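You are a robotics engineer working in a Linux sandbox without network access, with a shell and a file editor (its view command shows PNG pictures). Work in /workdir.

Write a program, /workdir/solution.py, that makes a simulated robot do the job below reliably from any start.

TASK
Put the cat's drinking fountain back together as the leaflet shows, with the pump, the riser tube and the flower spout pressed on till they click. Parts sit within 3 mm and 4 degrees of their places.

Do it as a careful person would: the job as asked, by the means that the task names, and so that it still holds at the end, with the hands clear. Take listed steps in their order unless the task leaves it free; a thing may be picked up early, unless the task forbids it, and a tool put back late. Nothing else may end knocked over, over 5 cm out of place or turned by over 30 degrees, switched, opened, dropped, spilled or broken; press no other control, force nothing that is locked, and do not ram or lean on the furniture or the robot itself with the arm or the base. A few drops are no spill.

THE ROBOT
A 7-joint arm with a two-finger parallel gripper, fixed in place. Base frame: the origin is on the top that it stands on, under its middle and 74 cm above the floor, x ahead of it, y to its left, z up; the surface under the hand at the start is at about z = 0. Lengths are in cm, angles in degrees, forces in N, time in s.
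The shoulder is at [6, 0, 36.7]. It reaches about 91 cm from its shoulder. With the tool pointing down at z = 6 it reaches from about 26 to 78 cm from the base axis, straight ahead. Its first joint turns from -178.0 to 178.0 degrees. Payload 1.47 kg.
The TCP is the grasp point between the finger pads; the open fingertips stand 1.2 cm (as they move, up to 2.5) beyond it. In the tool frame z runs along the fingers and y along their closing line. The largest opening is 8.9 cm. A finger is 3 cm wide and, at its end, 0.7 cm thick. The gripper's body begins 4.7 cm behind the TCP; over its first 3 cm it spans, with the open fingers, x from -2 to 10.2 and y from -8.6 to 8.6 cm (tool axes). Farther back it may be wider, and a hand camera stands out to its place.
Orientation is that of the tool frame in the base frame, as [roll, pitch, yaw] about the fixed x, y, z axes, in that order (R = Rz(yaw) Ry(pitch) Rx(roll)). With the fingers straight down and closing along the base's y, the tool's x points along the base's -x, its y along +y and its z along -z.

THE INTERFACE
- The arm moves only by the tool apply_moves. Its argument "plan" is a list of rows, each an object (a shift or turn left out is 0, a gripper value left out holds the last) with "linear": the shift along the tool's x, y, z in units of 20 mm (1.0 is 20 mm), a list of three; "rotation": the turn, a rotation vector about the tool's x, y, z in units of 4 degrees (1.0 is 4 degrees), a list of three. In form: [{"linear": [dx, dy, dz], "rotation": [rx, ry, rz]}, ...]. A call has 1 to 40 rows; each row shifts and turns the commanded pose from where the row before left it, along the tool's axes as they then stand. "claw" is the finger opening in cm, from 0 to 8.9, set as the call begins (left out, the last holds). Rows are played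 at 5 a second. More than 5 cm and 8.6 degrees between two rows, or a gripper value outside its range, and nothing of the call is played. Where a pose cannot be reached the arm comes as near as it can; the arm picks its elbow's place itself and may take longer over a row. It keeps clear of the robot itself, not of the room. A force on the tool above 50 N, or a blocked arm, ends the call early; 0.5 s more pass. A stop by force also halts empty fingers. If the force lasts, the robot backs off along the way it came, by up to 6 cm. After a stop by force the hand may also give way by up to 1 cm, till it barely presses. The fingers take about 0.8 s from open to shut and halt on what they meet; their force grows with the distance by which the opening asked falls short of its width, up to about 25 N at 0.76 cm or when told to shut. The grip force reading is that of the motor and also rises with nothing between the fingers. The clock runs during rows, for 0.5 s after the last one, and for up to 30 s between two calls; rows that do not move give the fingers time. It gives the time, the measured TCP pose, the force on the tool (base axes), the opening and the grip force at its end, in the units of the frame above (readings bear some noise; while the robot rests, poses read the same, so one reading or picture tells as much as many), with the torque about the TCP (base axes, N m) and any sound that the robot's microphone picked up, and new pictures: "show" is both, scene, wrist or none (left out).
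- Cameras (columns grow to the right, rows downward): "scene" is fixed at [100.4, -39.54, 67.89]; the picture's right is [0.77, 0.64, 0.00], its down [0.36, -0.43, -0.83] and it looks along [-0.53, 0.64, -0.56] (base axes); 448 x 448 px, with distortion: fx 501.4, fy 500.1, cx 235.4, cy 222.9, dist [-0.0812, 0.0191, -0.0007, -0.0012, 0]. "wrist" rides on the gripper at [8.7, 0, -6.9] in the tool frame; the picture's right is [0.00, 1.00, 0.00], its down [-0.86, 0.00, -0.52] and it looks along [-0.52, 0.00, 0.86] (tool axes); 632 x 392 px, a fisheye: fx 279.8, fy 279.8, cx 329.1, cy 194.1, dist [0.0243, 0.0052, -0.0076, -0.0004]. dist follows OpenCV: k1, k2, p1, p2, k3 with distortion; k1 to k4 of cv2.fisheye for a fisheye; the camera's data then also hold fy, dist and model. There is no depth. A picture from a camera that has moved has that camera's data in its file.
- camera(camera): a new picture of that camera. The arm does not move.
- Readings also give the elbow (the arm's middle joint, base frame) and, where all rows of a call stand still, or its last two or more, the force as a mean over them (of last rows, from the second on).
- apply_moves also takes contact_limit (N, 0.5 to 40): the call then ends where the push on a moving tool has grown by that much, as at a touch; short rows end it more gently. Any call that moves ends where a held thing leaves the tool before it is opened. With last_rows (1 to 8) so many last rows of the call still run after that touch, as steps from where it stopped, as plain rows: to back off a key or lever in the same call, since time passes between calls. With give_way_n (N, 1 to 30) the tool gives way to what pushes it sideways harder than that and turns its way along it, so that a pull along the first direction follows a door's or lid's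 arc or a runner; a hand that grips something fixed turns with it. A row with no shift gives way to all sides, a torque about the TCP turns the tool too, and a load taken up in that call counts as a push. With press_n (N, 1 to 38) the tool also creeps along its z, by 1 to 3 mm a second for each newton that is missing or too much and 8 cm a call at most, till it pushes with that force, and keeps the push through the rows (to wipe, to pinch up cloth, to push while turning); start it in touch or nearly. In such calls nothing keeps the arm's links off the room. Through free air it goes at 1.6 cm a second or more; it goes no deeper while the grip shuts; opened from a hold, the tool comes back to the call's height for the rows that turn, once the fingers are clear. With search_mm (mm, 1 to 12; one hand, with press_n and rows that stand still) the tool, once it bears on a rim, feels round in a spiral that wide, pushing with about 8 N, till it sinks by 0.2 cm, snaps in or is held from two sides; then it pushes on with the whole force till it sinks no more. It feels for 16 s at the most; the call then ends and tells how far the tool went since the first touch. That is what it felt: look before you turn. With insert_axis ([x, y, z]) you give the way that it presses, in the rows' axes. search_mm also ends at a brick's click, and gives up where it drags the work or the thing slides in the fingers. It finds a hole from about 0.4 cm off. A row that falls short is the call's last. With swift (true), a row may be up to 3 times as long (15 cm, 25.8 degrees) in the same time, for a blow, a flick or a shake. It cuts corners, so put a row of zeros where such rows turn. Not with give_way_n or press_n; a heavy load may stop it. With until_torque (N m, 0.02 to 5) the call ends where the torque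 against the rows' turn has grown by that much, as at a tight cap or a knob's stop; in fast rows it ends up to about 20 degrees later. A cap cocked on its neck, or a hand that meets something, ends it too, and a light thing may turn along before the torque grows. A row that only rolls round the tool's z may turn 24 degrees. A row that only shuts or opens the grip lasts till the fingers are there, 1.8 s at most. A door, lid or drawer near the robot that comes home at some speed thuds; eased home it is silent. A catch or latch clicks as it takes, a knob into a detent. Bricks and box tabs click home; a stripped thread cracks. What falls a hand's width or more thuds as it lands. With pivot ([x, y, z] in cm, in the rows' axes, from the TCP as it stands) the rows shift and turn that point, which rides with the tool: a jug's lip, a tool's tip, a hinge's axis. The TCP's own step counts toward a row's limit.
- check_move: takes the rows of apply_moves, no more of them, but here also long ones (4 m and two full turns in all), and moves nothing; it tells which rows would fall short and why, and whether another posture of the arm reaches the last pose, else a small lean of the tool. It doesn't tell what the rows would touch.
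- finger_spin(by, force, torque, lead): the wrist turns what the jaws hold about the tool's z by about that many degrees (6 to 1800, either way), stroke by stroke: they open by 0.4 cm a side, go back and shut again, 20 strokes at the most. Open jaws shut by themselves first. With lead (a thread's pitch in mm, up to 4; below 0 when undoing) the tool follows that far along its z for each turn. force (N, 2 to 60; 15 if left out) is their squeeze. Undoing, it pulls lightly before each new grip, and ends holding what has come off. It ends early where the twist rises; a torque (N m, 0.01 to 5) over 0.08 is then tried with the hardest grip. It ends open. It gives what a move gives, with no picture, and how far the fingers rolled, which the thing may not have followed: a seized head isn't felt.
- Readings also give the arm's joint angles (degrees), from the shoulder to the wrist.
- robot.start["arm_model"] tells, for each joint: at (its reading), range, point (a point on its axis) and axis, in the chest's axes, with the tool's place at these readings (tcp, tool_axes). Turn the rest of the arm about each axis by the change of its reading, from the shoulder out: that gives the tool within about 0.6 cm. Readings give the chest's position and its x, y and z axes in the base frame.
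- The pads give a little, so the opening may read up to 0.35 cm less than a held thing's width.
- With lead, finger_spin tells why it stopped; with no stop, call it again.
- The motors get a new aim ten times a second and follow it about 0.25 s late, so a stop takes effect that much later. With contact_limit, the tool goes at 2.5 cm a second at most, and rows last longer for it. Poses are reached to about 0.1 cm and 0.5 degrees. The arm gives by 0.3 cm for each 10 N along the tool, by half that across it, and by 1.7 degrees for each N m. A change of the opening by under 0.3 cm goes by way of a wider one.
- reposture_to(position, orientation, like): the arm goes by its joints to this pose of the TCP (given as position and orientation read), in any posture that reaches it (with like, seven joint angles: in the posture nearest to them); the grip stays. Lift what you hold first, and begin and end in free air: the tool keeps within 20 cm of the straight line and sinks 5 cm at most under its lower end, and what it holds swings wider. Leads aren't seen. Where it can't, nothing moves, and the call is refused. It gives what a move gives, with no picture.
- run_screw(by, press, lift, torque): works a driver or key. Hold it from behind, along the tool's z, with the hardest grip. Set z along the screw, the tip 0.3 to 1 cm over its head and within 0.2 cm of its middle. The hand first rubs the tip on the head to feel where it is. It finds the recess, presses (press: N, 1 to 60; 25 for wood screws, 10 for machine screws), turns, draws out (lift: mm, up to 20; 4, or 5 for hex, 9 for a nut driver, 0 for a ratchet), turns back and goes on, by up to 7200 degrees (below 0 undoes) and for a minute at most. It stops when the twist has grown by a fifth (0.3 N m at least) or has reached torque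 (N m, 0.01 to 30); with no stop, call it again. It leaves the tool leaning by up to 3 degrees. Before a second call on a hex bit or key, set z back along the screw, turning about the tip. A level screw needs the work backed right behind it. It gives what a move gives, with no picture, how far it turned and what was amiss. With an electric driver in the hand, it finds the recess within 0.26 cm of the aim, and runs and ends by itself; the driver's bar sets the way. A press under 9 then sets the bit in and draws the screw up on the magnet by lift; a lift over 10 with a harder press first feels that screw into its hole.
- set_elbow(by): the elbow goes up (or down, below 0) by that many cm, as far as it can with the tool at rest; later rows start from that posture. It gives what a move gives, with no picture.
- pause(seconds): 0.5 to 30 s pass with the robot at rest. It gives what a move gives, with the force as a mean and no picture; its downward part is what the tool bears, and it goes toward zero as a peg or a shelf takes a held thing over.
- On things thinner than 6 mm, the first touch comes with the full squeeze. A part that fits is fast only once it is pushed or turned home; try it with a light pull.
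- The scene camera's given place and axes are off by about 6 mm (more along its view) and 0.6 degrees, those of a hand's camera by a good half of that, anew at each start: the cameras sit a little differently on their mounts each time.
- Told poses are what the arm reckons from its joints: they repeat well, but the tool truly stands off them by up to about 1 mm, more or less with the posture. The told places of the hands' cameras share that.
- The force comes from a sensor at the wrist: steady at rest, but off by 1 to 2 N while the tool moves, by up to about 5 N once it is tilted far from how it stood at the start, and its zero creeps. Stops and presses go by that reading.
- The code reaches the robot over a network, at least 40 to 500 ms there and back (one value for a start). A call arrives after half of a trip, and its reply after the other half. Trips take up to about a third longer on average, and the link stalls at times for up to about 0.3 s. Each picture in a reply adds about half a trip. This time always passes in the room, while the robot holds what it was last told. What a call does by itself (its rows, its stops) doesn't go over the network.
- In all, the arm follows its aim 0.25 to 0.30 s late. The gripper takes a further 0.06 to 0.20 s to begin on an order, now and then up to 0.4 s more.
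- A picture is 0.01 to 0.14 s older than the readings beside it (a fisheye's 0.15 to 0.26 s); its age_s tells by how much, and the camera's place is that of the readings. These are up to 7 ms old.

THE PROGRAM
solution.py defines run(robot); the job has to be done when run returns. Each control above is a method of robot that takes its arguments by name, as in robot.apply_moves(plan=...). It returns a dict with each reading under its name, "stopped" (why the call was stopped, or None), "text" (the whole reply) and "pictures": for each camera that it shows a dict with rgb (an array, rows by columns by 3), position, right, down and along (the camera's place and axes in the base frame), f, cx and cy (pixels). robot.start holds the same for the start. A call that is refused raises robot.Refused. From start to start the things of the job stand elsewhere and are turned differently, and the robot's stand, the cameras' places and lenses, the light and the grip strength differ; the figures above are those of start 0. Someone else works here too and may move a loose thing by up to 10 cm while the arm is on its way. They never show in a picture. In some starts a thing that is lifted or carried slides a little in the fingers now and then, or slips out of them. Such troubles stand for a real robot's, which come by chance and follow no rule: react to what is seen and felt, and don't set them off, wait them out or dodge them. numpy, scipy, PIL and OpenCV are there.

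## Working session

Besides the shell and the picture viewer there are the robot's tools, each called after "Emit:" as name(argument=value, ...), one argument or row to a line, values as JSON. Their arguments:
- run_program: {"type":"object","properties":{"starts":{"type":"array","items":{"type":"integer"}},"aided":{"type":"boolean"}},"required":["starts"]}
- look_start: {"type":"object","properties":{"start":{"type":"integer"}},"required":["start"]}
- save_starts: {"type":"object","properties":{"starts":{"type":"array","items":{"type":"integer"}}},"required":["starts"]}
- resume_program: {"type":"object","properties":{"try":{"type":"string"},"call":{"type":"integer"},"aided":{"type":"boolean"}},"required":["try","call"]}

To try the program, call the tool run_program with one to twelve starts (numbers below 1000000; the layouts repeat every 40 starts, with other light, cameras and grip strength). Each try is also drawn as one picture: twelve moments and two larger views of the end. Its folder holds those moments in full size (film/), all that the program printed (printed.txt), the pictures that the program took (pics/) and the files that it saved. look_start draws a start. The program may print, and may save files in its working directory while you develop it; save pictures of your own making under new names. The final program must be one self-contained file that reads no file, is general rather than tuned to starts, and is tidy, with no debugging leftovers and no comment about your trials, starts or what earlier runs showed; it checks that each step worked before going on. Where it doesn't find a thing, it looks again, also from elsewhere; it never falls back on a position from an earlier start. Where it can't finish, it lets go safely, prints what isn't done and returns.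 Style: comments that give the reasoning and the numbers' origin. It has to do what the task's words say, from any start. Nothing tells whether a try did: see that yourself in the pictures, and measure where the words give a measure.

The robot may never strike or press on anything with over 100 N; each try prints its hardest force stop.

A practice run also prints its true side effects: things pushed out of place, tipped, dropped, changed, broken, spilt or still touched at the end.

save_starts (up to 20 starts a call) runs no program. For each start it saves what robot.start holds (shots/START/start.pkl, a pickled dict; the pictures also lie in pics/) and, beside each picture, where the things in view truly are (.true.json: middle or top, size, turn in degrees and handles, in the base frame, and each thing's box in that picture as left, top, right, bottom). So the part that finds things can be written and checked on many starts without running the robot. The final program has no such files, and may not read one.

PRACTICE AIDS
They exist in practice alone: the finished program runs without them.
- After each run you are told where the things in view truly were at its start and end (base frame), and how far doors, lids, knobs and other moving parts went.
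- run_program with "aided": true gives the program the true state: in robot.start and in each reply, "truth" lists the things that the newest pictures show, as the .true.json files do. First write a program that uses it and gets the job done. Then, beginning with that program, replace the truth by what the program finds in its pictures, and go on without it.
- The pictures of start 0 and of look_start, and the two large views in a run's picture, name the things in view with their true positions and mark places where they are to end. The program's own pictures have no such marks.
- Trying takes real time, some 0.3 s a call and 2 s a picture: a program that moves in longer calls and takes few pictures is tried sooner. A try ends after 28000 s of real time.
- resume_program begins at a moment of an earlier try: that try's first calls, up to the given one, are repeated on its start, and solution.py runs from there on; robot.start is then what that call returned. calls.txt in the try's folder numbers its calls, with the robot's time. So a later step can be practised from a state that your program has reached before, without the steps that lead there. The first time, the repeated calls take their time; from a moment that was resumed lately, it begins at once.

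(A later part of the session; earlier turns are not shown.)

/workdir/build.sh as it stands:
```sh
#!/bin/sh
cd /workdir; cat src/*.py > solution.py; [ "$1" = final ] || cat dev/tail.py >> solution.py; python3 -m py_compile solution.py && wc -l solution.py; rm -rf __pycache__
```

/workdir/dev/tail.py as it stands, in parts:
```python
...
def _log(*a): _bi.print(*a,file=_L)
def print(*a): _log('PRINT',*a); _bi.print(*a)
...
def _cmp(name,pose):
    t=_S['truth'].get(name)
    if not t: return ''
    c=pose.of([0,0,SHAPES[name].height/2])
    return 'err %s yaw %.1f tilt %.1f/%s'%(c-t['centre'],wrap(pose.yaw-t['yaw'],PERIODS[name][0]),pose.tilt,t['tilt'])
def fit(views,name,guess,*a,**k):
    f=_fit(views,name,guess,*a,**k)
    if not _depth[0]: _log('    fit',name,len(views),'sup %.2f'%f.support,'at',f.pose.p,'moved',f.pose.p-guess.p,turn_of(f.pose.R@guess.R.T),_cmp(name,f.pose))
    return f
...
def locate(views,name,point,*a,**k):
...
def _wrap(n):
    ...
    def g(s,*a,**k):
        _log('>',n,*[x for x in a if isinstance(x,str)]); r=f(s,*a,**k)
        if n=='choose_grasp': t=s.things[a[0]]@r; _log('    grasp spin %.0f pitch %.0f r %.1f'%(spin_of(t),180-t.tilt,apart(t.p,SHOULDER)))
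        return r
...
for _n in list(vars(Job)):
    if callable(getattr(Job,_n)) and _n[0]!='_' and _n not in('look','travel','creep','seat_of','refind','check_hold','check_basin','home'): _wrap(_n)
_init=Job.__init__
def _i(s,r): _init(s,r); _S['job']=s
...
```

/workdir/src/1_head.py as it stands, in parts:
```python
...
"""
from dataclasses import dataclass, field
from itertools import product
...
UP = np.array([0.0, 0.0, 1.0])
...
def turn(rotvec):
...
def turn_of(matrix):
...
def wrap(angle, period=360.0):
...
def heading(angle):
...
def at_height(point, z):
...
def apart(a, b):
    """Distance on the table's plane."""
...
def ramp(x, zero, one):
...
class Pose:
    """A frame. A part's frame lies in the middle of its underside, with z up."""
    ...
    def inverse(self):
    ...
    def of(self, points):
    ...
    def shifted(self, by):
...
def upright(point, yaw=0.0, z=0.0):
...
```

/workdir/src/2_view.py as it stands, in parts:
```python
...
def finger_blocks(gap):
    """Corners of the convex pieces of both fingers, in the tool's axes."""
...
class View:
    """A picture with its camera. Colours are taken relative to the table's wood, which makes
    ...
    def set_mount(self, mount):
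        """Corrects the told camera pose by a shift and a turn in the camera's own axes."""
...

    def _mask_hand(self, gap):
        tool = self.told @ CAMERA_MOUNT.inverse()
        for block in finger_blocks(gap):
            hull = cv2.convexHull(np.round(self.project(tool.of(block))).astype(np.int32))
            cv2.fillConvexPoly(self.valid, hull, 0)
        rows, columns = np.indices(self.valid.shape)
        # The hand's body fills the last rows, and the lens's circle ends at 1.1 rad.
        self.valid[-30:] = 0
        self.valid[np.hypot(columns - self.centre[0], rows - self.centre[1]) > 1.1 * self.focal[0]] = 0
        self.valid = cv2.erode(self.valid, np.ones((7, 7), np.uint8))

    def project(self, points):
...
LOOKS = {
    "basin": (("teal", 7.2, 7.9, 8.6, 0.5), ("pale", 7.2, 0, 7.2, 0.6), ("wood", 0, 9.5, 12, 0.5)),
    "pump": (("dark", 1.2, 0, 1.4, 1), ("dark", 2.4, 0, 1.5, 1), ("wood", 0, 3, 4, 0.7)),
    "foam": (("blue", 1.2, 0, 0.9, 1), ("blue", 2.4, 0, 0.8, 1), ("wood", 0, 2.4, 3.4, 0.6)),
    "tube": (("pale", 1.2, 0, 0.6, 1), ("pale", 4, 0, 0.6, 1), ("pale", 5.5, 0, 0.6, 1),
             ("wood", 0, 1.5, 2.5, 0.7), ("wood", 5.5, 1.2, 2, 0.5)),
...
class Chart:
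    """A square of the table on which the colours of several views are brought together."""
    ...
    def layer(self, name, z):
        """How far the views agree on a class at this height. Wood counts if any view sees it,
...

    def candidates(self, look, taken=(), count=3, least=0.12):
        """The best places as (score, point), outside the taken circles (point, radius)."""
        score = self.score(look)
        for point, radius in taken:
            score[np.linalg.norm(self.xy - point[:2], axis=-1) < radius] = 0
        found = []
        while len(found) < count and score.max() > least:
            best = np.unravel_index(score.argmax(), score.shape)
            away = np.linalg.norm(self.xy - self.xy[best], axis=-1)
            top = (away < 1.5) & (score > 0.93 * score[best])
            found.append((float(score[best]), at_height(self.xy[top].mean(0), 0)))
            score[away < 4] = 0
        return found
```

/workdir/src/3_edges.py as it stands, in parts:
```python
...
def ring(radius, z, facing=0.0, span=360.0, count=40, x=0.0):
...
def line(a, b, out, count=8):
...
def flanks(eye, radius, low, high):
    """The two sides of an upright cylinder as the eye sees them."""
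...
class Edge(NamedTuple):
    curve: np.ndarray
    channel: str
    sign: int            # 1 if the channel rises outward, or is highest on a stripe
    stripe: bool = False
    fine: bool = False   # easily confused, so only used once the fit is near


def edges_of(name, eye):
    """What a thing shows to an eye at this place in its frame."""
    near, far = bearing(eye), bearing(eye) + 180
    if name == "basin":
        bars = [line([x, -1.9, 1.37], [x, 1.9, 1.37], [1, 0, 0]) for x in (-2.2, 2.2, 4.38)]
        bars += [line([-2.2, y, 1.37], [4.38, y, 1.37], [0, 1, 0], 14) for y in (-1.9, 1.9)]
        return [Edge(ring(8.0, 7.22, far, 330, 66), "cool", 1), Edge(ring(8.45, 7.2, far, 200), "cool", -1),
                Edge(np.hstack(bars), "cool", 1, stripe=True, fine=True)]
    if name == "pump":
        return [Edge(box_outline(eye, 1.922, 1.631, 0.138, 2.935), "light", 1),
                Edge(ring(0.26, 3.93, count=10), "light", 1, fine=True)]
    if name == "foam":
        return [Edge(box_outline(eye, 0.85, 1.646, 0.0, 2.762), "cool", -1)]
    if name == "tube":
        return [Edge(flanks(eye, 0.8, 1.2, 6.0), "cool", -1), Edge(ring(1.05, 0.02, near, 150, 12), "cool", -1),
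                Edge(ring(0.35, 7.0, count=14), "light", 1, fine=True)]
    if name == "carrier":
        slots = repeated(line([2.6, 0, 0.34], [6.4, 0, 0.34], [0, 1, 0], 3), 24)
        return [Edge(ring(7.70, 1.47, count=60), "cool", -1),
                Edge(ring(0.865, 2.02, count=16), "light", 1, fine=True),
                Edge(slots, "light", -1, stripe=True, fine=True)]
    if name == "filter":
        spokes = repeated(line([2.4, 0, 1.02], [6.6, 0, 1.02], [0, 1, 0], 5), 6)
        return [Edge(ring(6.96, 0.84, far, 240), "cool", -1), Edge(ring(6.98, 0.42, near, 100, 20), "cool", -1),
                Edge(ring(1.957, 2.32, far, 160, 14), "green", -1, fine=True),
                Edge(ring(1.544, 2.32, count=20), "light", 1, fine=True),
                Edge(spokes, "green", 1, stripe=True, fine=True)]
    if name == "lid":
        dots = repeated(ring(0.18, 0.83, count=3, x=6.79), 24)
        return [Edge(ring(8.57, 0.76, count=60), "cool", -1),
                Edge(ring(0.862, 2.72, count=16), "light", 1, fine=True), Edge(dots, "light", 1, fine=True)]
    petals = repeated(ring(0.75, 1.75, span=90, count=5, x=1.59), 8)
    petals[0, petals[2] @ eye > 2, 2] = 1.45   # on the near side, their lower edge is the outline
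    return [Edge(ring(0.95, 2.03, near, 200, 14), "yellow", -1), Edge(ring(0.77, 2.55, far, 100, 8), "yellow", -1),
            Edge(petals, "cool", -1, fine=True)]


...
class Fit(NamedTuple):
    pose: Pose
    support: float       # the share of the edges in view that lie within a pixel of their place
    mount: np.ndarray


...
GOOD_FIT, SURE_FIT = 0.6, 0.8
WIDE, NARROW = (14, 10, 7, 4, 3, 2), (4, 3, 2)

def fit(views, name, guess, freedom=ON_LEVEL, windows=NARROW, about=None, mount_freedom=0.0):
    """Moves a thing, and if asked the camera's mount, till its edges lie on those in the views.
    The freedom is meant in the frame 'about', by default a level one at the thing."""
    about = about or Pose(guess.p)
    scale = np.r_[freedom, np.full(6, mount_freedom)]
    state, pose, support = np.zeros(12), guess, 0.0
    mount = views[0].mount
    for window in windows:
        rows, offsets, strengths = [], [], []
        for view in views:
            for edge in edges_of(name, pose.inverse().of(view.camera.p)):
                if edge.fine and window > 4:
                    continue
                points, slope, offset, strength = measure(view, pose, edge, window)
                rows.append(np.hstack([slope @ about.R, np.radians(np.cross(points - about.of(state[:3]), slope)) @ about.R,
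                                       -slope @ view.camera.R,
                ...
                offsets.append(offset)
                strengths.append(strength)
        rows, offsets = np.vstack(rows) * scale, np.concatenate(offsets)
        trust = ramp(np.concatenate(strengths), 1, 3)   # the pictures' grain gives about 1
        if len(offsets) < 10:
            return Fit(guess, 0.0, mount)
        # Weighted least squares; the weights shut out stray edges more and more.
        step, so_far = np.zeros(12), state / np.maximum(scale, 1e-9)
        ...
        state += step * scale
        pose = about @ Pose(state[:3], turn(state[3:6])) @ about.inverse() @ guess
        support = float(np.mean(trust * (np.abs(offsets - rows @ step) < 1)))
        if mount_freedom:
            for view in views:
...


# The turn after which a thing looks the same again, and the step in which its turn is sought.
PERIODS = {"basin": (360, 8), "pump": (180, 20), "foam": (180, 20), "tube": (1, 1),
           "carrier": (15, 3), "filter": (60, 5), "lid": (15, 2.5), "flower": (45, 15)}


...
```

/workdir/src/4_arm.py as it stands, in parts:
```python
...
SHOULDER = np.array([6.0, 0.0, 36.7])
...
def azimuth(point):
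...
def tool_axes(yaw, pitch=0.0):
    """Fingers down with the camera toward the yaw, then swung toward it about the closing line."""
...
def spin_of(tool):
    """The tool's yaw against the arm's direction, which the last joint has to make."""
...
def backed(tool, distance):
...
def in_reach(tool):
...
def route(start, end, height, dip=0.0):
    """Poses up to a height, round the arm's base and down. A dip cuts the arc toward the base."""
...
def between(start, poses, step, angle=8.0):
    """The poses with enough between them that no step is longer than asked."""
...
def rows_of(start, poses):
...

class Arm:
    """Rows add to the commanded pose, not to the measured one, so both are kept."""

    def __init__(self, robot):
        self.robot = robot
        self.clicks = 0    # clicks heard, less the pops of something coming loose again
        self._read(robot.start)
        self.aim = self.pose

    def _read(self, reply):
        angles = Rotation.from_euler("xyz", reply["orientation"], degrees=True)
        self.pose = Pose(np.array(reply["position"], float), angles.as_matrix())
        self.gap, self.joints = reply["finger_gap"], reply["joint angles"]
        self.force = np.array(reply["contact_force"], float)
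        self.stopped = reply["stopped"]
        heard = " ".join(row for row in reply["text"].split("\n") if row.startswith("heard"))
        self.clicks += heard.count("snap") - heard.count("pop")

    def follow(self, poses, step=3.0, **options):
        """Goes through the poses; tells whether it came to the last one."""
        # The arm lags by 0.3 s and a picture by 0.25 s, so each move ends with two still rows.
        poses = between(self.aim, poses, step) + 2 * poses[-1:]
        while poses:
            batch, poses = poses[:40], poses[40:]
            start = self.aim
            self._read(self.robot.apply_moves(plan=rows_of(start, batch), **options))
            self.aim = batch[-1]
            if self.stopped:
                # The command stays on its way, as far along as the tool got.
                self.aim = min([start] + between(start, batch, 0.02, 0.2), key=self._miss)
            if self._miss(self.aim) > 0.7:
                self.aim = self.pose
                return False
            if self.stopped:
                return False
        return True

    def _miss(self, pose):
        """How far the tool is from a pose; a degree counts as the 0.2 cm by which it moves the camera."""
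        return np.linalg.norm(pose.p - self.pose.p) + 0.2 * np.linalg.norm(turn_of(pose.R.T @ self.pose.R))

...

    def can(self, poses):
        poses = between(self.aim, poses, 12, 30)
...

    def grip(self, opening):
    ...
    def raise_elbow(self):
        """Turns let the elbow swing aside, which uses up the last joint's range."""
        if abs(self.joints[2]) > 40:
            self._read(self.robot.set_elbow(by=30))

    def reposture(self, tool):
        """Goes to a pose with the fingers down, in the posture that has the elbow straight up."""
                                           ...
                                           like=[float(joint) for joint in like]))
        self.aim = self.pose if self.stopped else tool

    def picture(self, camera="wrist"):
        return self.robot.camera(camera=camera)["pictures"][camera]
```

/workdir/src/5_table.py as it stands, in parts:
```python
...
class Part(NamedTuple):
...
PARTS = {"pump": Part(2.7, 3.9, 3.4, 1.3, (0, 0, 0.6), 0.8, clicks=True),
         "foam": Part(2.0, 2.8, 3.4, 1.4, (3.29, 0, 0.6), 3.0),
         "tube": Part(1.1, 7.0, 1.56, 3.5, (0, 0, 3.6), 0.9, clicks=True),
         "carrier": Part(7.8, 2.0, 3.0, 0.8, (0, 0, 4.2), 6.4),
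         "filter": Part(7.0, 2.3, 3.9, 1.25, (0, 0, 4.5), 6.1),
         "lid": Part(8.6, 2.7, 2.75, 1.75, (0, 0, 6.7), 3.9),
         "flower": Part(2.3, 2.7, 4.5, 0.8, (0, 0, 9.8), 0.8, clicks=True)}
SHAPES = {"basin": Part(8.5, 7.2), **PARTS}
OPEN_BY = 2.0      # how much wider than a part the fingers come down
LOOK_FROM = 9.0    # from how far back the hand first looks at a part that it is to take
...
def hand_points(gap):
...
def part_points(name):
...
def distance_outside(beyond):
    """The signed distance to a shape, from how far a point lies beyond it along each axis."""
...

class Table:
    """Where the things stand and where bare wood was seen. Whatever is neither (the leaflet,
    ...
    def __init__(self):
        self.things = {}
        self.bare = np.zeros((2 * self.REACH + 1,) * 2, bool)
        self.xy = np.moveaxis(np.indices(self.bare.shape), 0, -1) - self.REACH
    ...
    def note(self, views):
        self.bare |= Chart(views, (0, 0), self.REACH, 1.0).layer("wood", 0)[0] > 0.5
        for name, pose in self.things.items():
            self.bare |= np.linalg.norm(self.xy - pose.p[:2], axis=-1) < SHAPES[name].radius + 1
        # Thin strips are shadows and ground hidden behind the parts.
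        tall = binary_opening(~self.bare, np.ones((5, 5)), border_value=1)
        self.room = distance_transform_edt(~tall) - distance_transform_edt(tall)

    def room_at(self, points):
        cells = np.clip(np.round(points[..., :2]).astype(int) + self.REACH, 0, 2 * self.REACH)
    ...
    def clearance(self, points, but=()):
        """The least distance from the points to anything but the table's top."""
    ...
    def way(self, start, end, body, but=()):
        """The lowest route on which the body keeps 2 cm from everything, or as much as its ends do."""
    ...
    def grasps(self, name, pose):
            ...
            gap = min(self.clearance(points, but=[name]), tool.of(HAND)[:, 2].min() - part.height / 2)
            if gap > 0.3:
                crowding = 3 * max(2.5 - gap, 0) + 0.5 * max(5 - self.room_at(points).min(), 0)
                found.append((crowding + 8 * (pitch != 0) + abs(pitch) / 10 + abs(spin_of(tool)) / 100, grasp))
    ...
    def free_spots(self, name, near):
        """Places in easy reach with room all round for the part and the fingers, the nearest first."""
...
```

```bash
cd /workdir && cp -r src /tmp/src_012 && python3 - <<'E'
import re
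def sub(f,a,b,n=1):
    s=open(f).read(); assert s.count(a)>=1,(f,a); open(f,'w').write(s.replace(a,b) if n==0 else s.replace(a,b,n))
sub('src/1_head.py','from dataclasses','from copy import copy\nfrom dataclasses')
# view
sub('src/2_view.py','''        for block in finger_blocks(gap):
            hull = cv2.convexHull(np.round(self.project(tool.of(block))).astype(np.int32))
            cv2.fillConvexPoly(self.valid, hull, 0)
''','''        for block in finger_blocks(gap):
            self._mask(tool.of(block))
''')
sub('src/2_view.py','''    def _mask_hand(self, gap):''','''    def _mask(self, points):
        cv2.fillConvexPoly(self.valid, cv2.convexHull(np.round(self.project(points)).astype(np.int32)), 0)

    def without(self, points):
        """The view less what a convex thing with these corners hides."""
        view = copy(self)
        view.valid = self.valid.copy()
        view._mask(points)
        return view

    def _mask_hand(self, gap):''')
sub('src/2_view.py','''    "pump": (("dark"''','''    "basin with tube": (("teal", 7.2, 7.9, 8.6, 0.5), ("pale", 9, 0, 0.6, 0.7), ("wood", 0, 9.5, 12, 0.5)),
    "basin with lid": (("pale", 7.5, 2, 8.3, 0.9), ("wood", 7.5, 9, 10, 0.7)),
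    "plant": (("pale", 0, 0, 5, 1), ("pale", 5, 0, 6, 1), ("green", 18, 0, 12, 0.8), ("green", 26, 0, 8, 0.8),
              ("wood", 0, 6.5, 9, 0.6)),
    "pump": (("dark"''')
sub('src/2_view.py','''    def candidates(self, look, taken=(), count=3, least=0.12):
        """The best places as (score, point), outside the taken circles (point, radius)."""
        score = self.score(look)
        for point, radius in taken:
            score[np.linalg.norm(self.xy - point[:2], axis=-1) < radius] = 0
        found = []''','''    def candidates(self, look, allowed=True, count=1, least=0.12):
        """The best of the allowed places."""
        score = self.score(look) * allowed
        found = []''')
sub('src/2_view.py','''found.append((float(score[best]), at_height(self.xy[top].mean(0), 0)))''','''found.append(at_height(self.xy[top].mean(0), 0))''')
# edges
sub('src/3_edges.py','''    fine: bool = False   # easily confused, so only used once the fit is near
''','''    fine: bool = False   # easily confused, so only used once the fit is near
    behind: str = ""     # "wood" or "basin", if it only shows against that
''')
sub('src/3_edges.py','''    if name == "basin":
        bars = [line([x, -1.9, 1.37], [x, 1.9, 1.37], [1, 0, 0]) for x in (-2.2, 2.2, 4.38)]
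        bars += [line([-2.2, y, 1.37], [4.38, y, 1.37], [0, 1, 0], 14) for y in (-1.9, 1.9)]
        return [Edge(ring(8.0, 7.22, far, 330, 66), "cool", 1), Edge(ring(8.45, 7.2, far, 200), "cool", -1),
                Edge(np.hstack(bars), "cool", 1, stripe=True, fine=True)]
''','''    if name.startswith("basin"):
        bore = Edge(ring(0.35, 10.6, count=14), "light", 1, fine=True)
        if name == "basin with lid":
            return [Edge(ring(8.57, 7.46, count=60), "cool", -1), bore]
        rim = [Edge(ring(8.0, 7.22, far, 330, 66), "cool", 1), Edge(ring(8.45, 7.2, far, 200), "cool", -1)]
        if name == "basin with tube":
            return rim + [bore]
        bars = [line([x, -1.9, 1.37], [x, 1.9, 1.37], [1, 0, 0]) for x in (-2.2, 2.2, 4.38)]
        bars += [line([-2.2, y, 1.37], [4.38, y, 1.37], [0, 1, 0], 14) for y in (-1.9, 1.9)]
        return rim + [Edge(np.hstack(bars), "cool", 1, stripe=True, fine=True)]
''')
sub('src/3_edges.py','''        return [Edge(flanks(eye, 0.8, 1.2, 6.0), "cool", -1), Edge(ring(1.05, 0.02, near, 150, 12), "cool", -1),
                Edge(ring(0.35, 7.0, count=14), "light", 1, fine=True)]''','''        foot = ring(1.05, 0.02, near, 150, 12)
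        return [Edge(flanks(eye, 0.8, 1.2, 6.0), "cool", -1, behind="wood"), Edge(foot, "cool", -1, behind="wood"),
                Edge(foot, "light", -1, behind="basin"), Edge(ring(0.35, 7.0, count=14), "light", 1, fine=True)]''')
sub('src/3_edges.py','''Edge(ring(7.70, 1.47, count=60), "cool", -1),''','''Edge(ring(7.70, 1.47, count=60), "cool", -1, behind="wood"),''')
sub('src/3_edges.py','''        return [Edge(ring(6.96, 0.84, far, 240), "cool", -1), Edge(ring(6.98, 0.42, near, 100, 20), "cool", -1),
''','''        return [Edge(ring(6.96, 0.84, far, 240), "cool", -1, behind="wood"),
                Edge(ring(6.98, 0.42, near, 100, 20), "cool", -1, behind="wood"),
                Edge(ring(6.96, 0.84, far, 240), "light", 1, behind="basin"),
''')
sub('src/3_edges.py','''Edge(petals, "cool", -1, fine=True)]''','''Edge(petals, "cool", -1, fine=True, behind="wood")]''')
sub('src/3_edges.py','''windows=NARROW, about=None, mount_freedom=0.0):''','''windows=NARROW, about=None, behind="wood", mount_freedom=0.0):''')
sub('src/3_edges.py','''if edge.fine and window > 4:''','''if (edge.fine and window > 4) or edge.behind not in ("", behind):''')
sub('src/3_edges.py','''        rows, offsets = np.vstack(rows) * scale, np.concatenate(offsets)
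        trust = ramp(np.concatenate(strengths), 1, 3)   # the pictures' grain gives about 1
        if len(offsets) < 10:
            return Fit(guess, 0.0, mount)
''','''        if sum(map(len, offsets)) < 10:
            return Fit(guess, None, mount)
        rows, offsets = np.vstack(rows), np.concatenate(offsets)
        tolerance = np.maximum(0.07 * np.linalg.norm(rows[:, :3], axis=1), 1)
        rows = rows * scale
        trust = ramp(np.concatenate(strengths), 1, 3)   # the pictures' grain gives about 1
'''.replace('None','0.0'))
sub('src/3_edges.py','''np.abs(offsets - rows @ step) < 1)))''','''np.abs(offsets - rows @ step) < tolerance)))''')
sub('src/3_edges.py','''lie within a pixel of their place''','''lie within a pixel or 0.07 cm of their place''')
sub('src/3_edges.py','''PERIODS = {"basin": (360, 8), "pump": (180, 20), "foam": (180, 20), "tube": (1, 1),
           "carrier"''','''PERIODS = {"basin": (360, 8), "basin with tube": (1, 1), "basin with lid": (1, 1),
           "pump": (180, 20), "foam": (180, 20), "tube": (1, 1), "carrier"''')
sub('src/3_edges.py','''(1, 1), "carrier": (15, 3), "filter"''','''(1, 1),
           "carrier": (15, 3), "filter"''')
# arm
s=open('src/4_arm.py').read()
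a=s.index('class Arm:'); b=s.index('    def can(self')
s=s[:a]+'''class Arm:
    """Rows add to the commanded pose, which the robot does not tell; 'aim' keeps track of it."""

    def __init__(self, robot):
        self.robot = robot
        self.clicks = 0    # clicks heard, less the pops of something coming loose again
        self._read(robot.start)
        self.aim = self.pose

    def _listen(self, reply):
        heard = " ".join(row for row in reply["text"].split("\\n") if row.startswith("heard"))
        self.clicks += heard.count("snap") - heard.count("pop")
        return reply

    def _read(self, reply):
        angles = Rotation.from_euler("xyz", reply["orientation"], degrees=True)
        self.pose = Pose(np.array(reply["position"], float), angles.as_matrix())
        self.gap, self.joints = reply["finger_gap"], reply["joint angles"]
        self.force = np.array(reply["contact_force"], float)
        self.stopped = self._listen(reply)["stopped"]

    def _came_to(self, goal):
        """The tool stands off its command by chance, up to 0.1 cm, so the command most likely
        lies between the goal and the tool. A larger miss means that the command has changed."""
        shift, swing = goal.p - self.pose.p, turn_of(self.pose.R.T @ goal.R)
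        miss = max(np.linalg.norm(shift), np.linalg.norm(swing) / 4)
        share = 0.5 if miss < 0.25 and not self.stopped else 0.0
        self.aim = Pose(self.pose.p + share * shift, self.pose.R @ turn(share * swing))
        return miss < 0.7 and not self.stopped

    def follow(self, poses, step=3.0, **options):
        """Goes through the poses; tells whether it came to the last one."""
        # The arm lags by 0.3 s and a picture by 0.25 s, so each move ends with two still rows.
        rows = rows_of(self.aim, between(self.aim, poses, step) + 2 * poses[-1:])
        for first in range(0, len(rows), 40):
            self._read(self.robot.apply_moves(plan=rows[first:first + 40], **options))
            if self.stopped:
                break
        return self._came_to(poses[-1])

    def move(self, pose, step=3.0, **options):
        return self.follow([pose], step, **options)

    def creep(self, pose):
        """A slow move that ends at a touch; the force reads up to 2 N wrong in motion."""
        return self.move(pose, 0.5, contact_limit=4)

    def press(self, pose, force=4):
        """At 0.75 cm a second, the arm's lag adds only some 5 N to the force before it stops."""
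        return self.move(pose, 0.15, contact_limit=force)

'''+s[b:]
s=s.replace('''            self._read(self.robot.set_elbow(by=30))
''','''            self._read(self.robot.set_elbow(by=30))
            self._came_to(self.aim)
''').replace('''        self.aim = self.pose if self.stopped else tool
''','''        return self._came_to(tool)
''').replace('''return self.robot.camera(camera=camera)["pictures"][camera]''','''return self._listen(self.robot.camera(camera=camera))["pictures"][camera]''')
open('src/4_arm.py','w').write(s)
# table
sub('src/5_table.py','''"carrier": Part(7.8, 2.0, 3.0, 0.8,''','''"carrier": Part(7.8, 2.0, 3.0, 0.65,''')
sub('src/5_table.py','''"flower": Part(2.3, 2.7, 4.5, 0.8,''','''"flower": Part(2.3, 2.7, 4.5, 0.5,''')
sub('src/5_table.py','''        self.things = {}
''','''        self.things, self.plant = {}, None
''')
sub('src/5_table.py','''        self.bare |= Chart(views, (0, 0), self.REACH, 1.0).layer("wood", 0)[0] > 0.5
''','''        chart = Chart(views, (0, 0), self.REACH, 1.0)
        self.bare |= chart.layer("wood", 0)[0] > 0.5
        if self.plant is None:
            self.plant = next(iter(chart.candidates(LOOKS["plant"])), None)
''')
sub('src/5_table.py','''        for name, pose in self.things.items():
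            if name not in but:
                local, shape = pose.inverse().of(points), SHAPES[name]
                gaps.append(distance_outside(np.column_stack([
                    np.hypot(local[:, 0], local[:, 1]) - shape.radius,
                    np.maximum(local[:, 2] - shape.height, -local[:, 2])])))
''','''        if self.plant is not None:
            # Its crown overhangs the wood by far: 15 cm in radius, and its place is unsure by 1.5.
            gaps.append(off_cylinder(points - self.plant, 16.5, 19, 34))
        for name, pose in self.things.items():
            if name not in but:
                gaps.append(off_cylinder(pose.inverse().of(points), SHAPES[name].radius, 0, SHAPES[name].height))
''')
sub('src/5_table.py','''class Table:''','''def off_cylinder(points, radius, low, high):
    return distance_outside(np.column_stack([np.hypot(points[:, 0], points[:, 1]) - radius,
                                             np.maximum(points[:, 2] - high, low - points[:, 2])]))


class Table:''')
sub('src/5_table.py','''            if gap > 0.3:
                crowding''','''            if gap > 0.3:
                crowding''')
E
cat > src/6_job.py <<'E'


# ---------------------------------------------------------------- the job

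class Stuck(Exception):
    """The job cannot go on."""


class Retry(Exception):
    """A step did not work out and has to be done anew."""


# Where a part that has met a rim is tried next. Its clearance is about 0.1 cm all round.
SEARCH = [radius * heading(angle) for radius, angles in
          ((0, [0]), (0.12, range(0, 720, 120)[:3]), (0.12, range(60, 420, 120)), (0.24, range(0, 1800, 150)))
          for angle in angles]
HIGH = 37    # over the plant and the leaflet


class Job:
    def __init__(self, robot):
        self.arm = Arm(robot)
        self.table = Table()
        self.things = self.table.things
        self.mount, self.wood = np.zeros(6), None
        self.done = []
        self.held, self.in_hand = None, None   # the part's name, and its pose in the tool's frame

    # ---- moving

    def travel(self, tool):
        """Goes round what is known to stand in the way, and slowly where it comes near something."""
        arm, body = self.arm, hand_points(self.arm.gap)
        if self.held:
            body = np.vstack([body, self.in_hand.of(part_points(self.held))])
        poses = between(arm.aim, self.table.way(arm.aim, tool, body), 3)
        free = next((k for k, pose in enumerate(poses) if self.table.clearance(pose.of(body)) < 1.5), len(poses))
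        arrived = not free or arm.follow(poses[:free])
        if arrived and poses[free:]:
            arrived = arm.follow(poses[free:], 0.5, contact_limit=4)
        if not arrived:
            raise Retry(f"the arm stopped on its way: {arm.stopped}")
        arm.raise_elbow()

    def rise(self, point, spin=0):
        """Goes up and to the posture with the most room for all joints, high above a point."""
        self.arm.move(Pose(at_height(self.arm.aim.p, max(HIGH, self.arm.aim.p[2])), self.arm.aim.R))
        self.arm.reposture(Pose(at_height(point, HIGH), tool_axes(azimuth(point) + spin)))

    # ---- looking

    def look(self):
        view = View(self.arm.picture(), self.arm.gap, self.mount, self.wood)
        self.wood = view.wood if self.wood is None else self.wood
        return view

    def look_round(self, point, height):
        """Pictures all round a point; the camera looks inward past the fingers."""
        views = []
        for spin in (-135, -45, 45, 135)[::1 if spin_of(self.arm.aim) < 0 else -1]:
            self.travel(Pose(at_height(point, height), tool_axes(azimuth(point) + spin)))
            views.append(self.look())
        return views

    def overviews(self, hints):
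        """Looks round from high above one place after another: the hints, then all the arm's range."""
        self.arm.grip(8.9)
        for hint in hints + [SHOULDER + 45 * heading(angle) for angle in (0, 45, -45, 90, -90)]:
            point = at_height(SHOULDER + np.clip(apart(hint, SHOULDER), 28, 58) * heading(azimuth(hint)), 0)
            self.rise(point, -135)
            yield point, self.look_round(point, HIGH)

    def places(self, name, views, middle, reach, count):
        """Where a thing may stand by its colours: in reach, and not where another one is."""
        chart = Chart(views, middle, reach, 0.4 if reach > 20 else 0.25)
        allowed = np.abs(np.linalg.norm(chart.xy - SHOULDER[:2], axis=-1) - 50) < 40
        for other, pose in self.things.items():
            if other != name:
                allowed &= np.linalg.norm(chart.xy - pose.p[:2], axis=-1) > SHAPES[other].radius
        return chart.candidates(LOOKS[name], allowed, count)

    def spot(self, name, views, middle, reach):
        """Notes a part that stands on the table within reach of a point; tells whether there is one."""
        for point in self.places(name, views, middle, reach, 8):
            found = locate(views, name, point)
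            if found.support > GOOD_FIT:
                self.things[name] = found.pose
                return True
        return False

    def spot_parts(self, views, middle):
        for name in sorted(PARTS, key=lambda name: -PARTS[name].radius):
            if name not in self.things:
                self.spot(name, views, middle, 70)

    def find_part(self, name):
        for point, views in self.overviews([self.arm.aim.p, self.things["basin"].p]):
            self.spot_parts(views, point)
            self.table.note(views)
            if name in self.things:
                return
        raise Stuck(f"the {name} was not found")

    @property
    def stage(self):
        """The name of what there is to see of the basin by now."""
        return "basin with lid" if "lid" in self.done else "basin with tube" if "tube" in self.done else "basin"

    def seat_of(self, name, yaw=0.0):
        return self.things["basin"] @ upright(PARTS[name].seat, yaw, PARTS[name].seat[2])

    def place_basin(self, pose):
        self.things["basin"] = pose
        self.things.update({name: self.seat_of(name) for name in self.done})

    def find_basin(self):
        """Finds the basin and the parts. The basin, seen from eight sides, also shows how the
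        camera sits on its mount."""
        for name in ["basin"] + self.done:
            self.things.pop(name, None)
        scene = View(self.arm.picture("scene"))
        hints = Chart([scene], (35, 0), 75, 0.5).candidates(LOOKS[self.stage], least=0.02)
        centred = (3, 3, 0, 0, 0, 0)
        for middle, high in self.overviews(hints):
            for point in self.places(self.stage, high, middle, 50, 3):
                for view in high:
                    view.set_mount(self.mount)
                found = fit(high, self.stage, upright(point), centred, (20, 14, 10, 7, 5, 5), mount_freedom=0.4)
                if found.support < GOOD_FIT:
                    continue
                self.mount = found.mount
                self.place_basin(found.pose)
                self.table.note(high + [scene])
                low = self.look_round(found.pose.p, 15)
                found = fit(high + low, self.stage, found.pose, centred, (10, 7, 5, 5), mount_freedom=0.4)
                found = fit(high + low, self.stage, locate(low, self.stage, found.pose.p).pose,
                            windows=(3, 2, 2, 2), mount_freedom=0.4)
                self.mount = found.mount
                self.place_basin(found.pose)
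                self.spot_parts(high, middle)
                self.table.note(high + low)
                return
        raise Stuck("the basin was not found")

    def check_part(self, name, view):
        """Brings a loose part's pose up to date from a near picture; tells how far it was off."""
        before = self.things[name]
        found = fit([view], name, before, windows=(7, 4, 3, 2))
        self.things[name] = found.pose
        if found.support < SURE_FIT and not self.spot(name, [view], before.p, 14) and found.support < 0.5:
            del self.things[name]
            raise Retry(f"the {name} is no longer where it was")
        now = self.things[name]
        self.things[name] = upright(now.p, before.yaw + wrap(now.yaw - before.yaw, PERIODS[name][0]))
        return apart(now.p, before.p)

    def check_basin(self, view):
        """Brings the basin's pose up to date. Past a held disc, only enough of it shows to tell
        that it is still there."""
        if self.held:
            view = view.without((self.arm.pose @ self.in_hand).of(1.05 * part_points(self.held)))
        found = fit([view], self.stage, self.things["basin"], (1, 1, 0, 0, 0, 1))
        if found.support < 0.35:
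            del self.things["basin"]
            raise Retry("the basin is no longer where it was")
        if not self.held or PARTS[self.held].radius < 5:
            self.place_basin(found.pose)

    def check_hold(self, view, behind):
        """Brings the held part's pose in the hand up to date. If it slides, then mostly down."""
        arm, name = self.arm, self.held
        fits = [fit([view], name, (arm.pose @ self.in_hand).shifted(-slide * UP), (0.15, 0.1, 0.15, 0.5, 1, 1),
                    about=Pose(arm.pose.p, arm.pose.R), behind=behind) for slide in (0, 0.3, 0.6, 0.9)]
        found = fits[0] if fits[0].support > max(other.support for other in fits) - 0.1 else max(fits, key=lambda f: f.support)
        if found.support > 0.3:
            self.in_hand = arm.pose.inverse() @ found.pose

    # ---- taking and setting down

    def choose_grasp(self, name):
        pose = self.things[name]
        grasps = self.table.grasps(name, pose)[:12]
        for again in (False, True):
            if again:
                self.rise(self.things["basin"].p)
            for _, grasp in grasps:
                tool = pose @ grasp
                if self.arm.can(route(self.arm.aim, backed(tool, LOOK_FROM), 20) + [tool]):
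                    return grasp
        raise Stuck(f"the hand finds no way to the {name}")

    def take(self, name):
        part, arm = PARTS[name], self.arm
        grasp = self.choose_grasp(name)
        if name == "foam":
            # The fingers are wider than the foam; they must not overhang on the pump's side.
            grasp = grasp.shifted([0.65, 0, 0])
        arm.grip(part.width + OPEN_BY)
        self.travel(backed(self.things[name] @ grasp, LOOK_FROM))
        for back in (LOOK_FROM, part.height - part.tip + 1.5, 0):
            if back < LOOK_FROM and not arm.creep(backed(self.things[name] @ grasp, back)):
                raise Retry(f"the hand met something on its way to the {name}")
            if self.check_part(name, self.look()) > (1.5 if back else 0.4):
                raise Retry(f"the {name} was moved")
        arm.grip(part.width - 0.4 if name == "foam" else 0)
        if abs(arm.gap - part.width) > 0.4:
            raise Retry(f"the fingers shut to {arm.gap} cm, which is not the {name}'s width")
        found = fit([self.look()], name, self.things.pop(name), windows=(7, 4, 3, 2))
        self.held, self.in_hand = name, arm.pose.inverse() @ found.pose
        arm.move(backed(arm.aim, 3), 1)
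        self.check_hold(self.look(), "wood")

    def release(self):
        self.arm.grip(PARTS[self.held].width + 0.9)
        self.held = None

    def set_aside(self):
        """Stands the held part on a free spot, from where it can be taken straight from above."""
        name, arm = self.held, self.arm
        now = arm.aim @ self.in_hand
        for spot in self.table.free_spots(name, now.p)[:60]:
            pose = upright(spot, now.yaw + azimuth(spot) - azimuth(now.p))
            tool = pose @ self.in_hand.inverse()
            points = np.array([backed(tool, back).of(hand_points(arm.gap + 1)) for back in (0, 4, LOOK_FROM)])
            if in_reach(tool) and self.table.clearance(points) > 1:
                grasps = self.table.grasps(name, pose)
                if grasps and grasps[0][0] < 6:
                    break
        else:
            raise Stuck(f"there is no free spot for the {name}")
        self.travel(tool.shifted(2.5 * UP))
        self.check_hold(self.look(), "wood")
        arm.press((pose @ self.in_hand.inverse()).shifted(-0.5 * UP), 3)
        self.release()
        self.things[name] = pose
        arm.move(backed(arm.aim, 5), 1.5)

    # ---- putting in

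    def push_home(self, seat):
        """Lowers the held part onto its seat. Where it meets a rim, it is lifted a little and
        tried beside, so that nothing is dragged or forced."""
        name, arm = self.held, self.arm
        part, clicks = PARTS[name], arm.clicks
        height, middle, offsets = part.entry + 0.3, np.zeros(3), iter(SEARCH)
        while (offset := next(offsets, None)) is not None:
            home = (seat @ self.in_hand.inverse()).shifted(middle + offset)
            arm.move(home.shifted(height * UP), 0.3)
            arm.press(home.shifted(-0.6 * UP))
            if arm.clicks > clicks or (not part.clicks and arm.pose.p[2] - home.p[2] < 0.2):
                return
            self.check_hold(self.look(), "basin")
            short = (arm.pose @ self.in_hand).p[2] - seat.p[2]
            if short < 0.25:
                if part.clicks:
                    arm.press(arm.aim.shifted(-0.6 * UP), 6)
                if arm.clicks > clicks or not part.clicks:
                    return
            if short < height - 0.7:
                # It has passed one rim and met the next, so the search begins anew from here.
                middle, offsets = middle + offset, iter(SEARCH[1:])
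            height = max(short, 0.3) + 0.3
            arm.move(Pose(at_height(arm.aim.p, home.p[2] + height), arm.aim.R), 0.3)
        raise Retry(f"the {name} does not go home")

    def put_in(self):
        name, arm = self.held, self.arm
        part = PARTS[name]
        yaws = [0] if name == "foam" else np.arange(0, 360, PERIODS[name][0])
        yaw = min(yaws, key=lambda yaw: abs(spin_of(self.seat_of(name, yaw) @ self.in_hand.inverse())))

        def over(height):
            return (self.seat_of(name, yaw) @ self.in_hand.inverse()).shifted(height * UP)

        self.travel(over(max(part.entry, 7.2 - part.seat[2]) + 2.5))
        view = self.look()
        self.check_hold(view, "basin")
        self.check_basin(view)
        arm.creep(over(part.entry + 0.9))
        self.check_hold(self.look(), "basin")
        self.push_home(self.seat_of(name, yaw))
        self.release()
        arm.move(backed(arm.aim, max(17 - arm.aim.p[2], 5)), 1.5)
        view = self.look()
        found = fit([view], name, self.seat_of(name, yaw), (0.1, 0.1, 0.3, 2, 2, 3), behind="basin")
        self.done.append(name)
        if name != "flower":
            self.check_basin(view)

    def install(self, name):
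        for _ in range(6):
            try:
                if "basin" not in self.things:
                    self.find_basin()
                if name not in self.things:
                    self.find_part(name)
                self.take(name)
                if self.in_hand.tilt < 175:
                    self.set_aside()
                    continue
                self.put_in()
                return
            except Retry as trouble:
                print(trouble)
                if self.held:
                    raise Stuck("held")
                self.arm.grip(max(self.arm.gap, PARTS[name].width + 0.9))
                self.arm.move(backed(self.arm.aim, 6), 1.5)
        raise Stuck(f"the {name} could not be put in")


def run(robot):
    job = Job(robot)
    try:
        for name in PARTS:
            job.install(name)
    except Stuck as trouble:
        print("Not done:", trouble)
E
python3 - <<'E'
s=open('/workdir/dev/tail.py').read()
s=s.replace("""    t=_S['truth'].get(name)
""","""    name=name.split()[0]; t=_S['truth'].get(name)
""").replace("'refind','check_hold'","'check_part','places','overviews','spot_parts','place_basin','check_hold'")
s=s.replace("""    if not _depth[0]: _log('    fit',name,""","""    if not _depth[0]: _log('    fit',name.replace(' with ','+'),""")
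s=s.replace("""_init=Job.__init__""","""_ch=Job.check_hold
def _c(s,*a,**k):
    b=s.in_hand; n=s.held; _depth[0]+=1; sup=[]
    global _fit
    f0=_fit
    def f1(*a,**k): r=f0(*a,**k); sup.append(round(r.support,2)); return r
    _fit=f1
    try: return _ch(s,*a,**k)
    finally:
        _fit=f0; _depth[0]-=1
        if s.held: _log('    hold',n,sup,'moved',s.in_hand.p-b.p,turn_of(s.in_hand.R@b.R.T),_cmp(n,s.arm.pose@s.in_hand))
Job.check_hold=_c
_init=Job.__init__""")
s=s.replace("""        if n=='choose_grasp':""","""        if n=='find_basin': _log('    plant',s.table.plant,_S['truth'].get('fern',{}).get('centre'),'missing',[p for p in PARTS if p not in s.things],'mount',s.mount)
        if n=='choose_grasp':""")
open('/workdir/dev/tail.py','w').write(s)
E
./build.sh
```

```text
1174 solution.py
```

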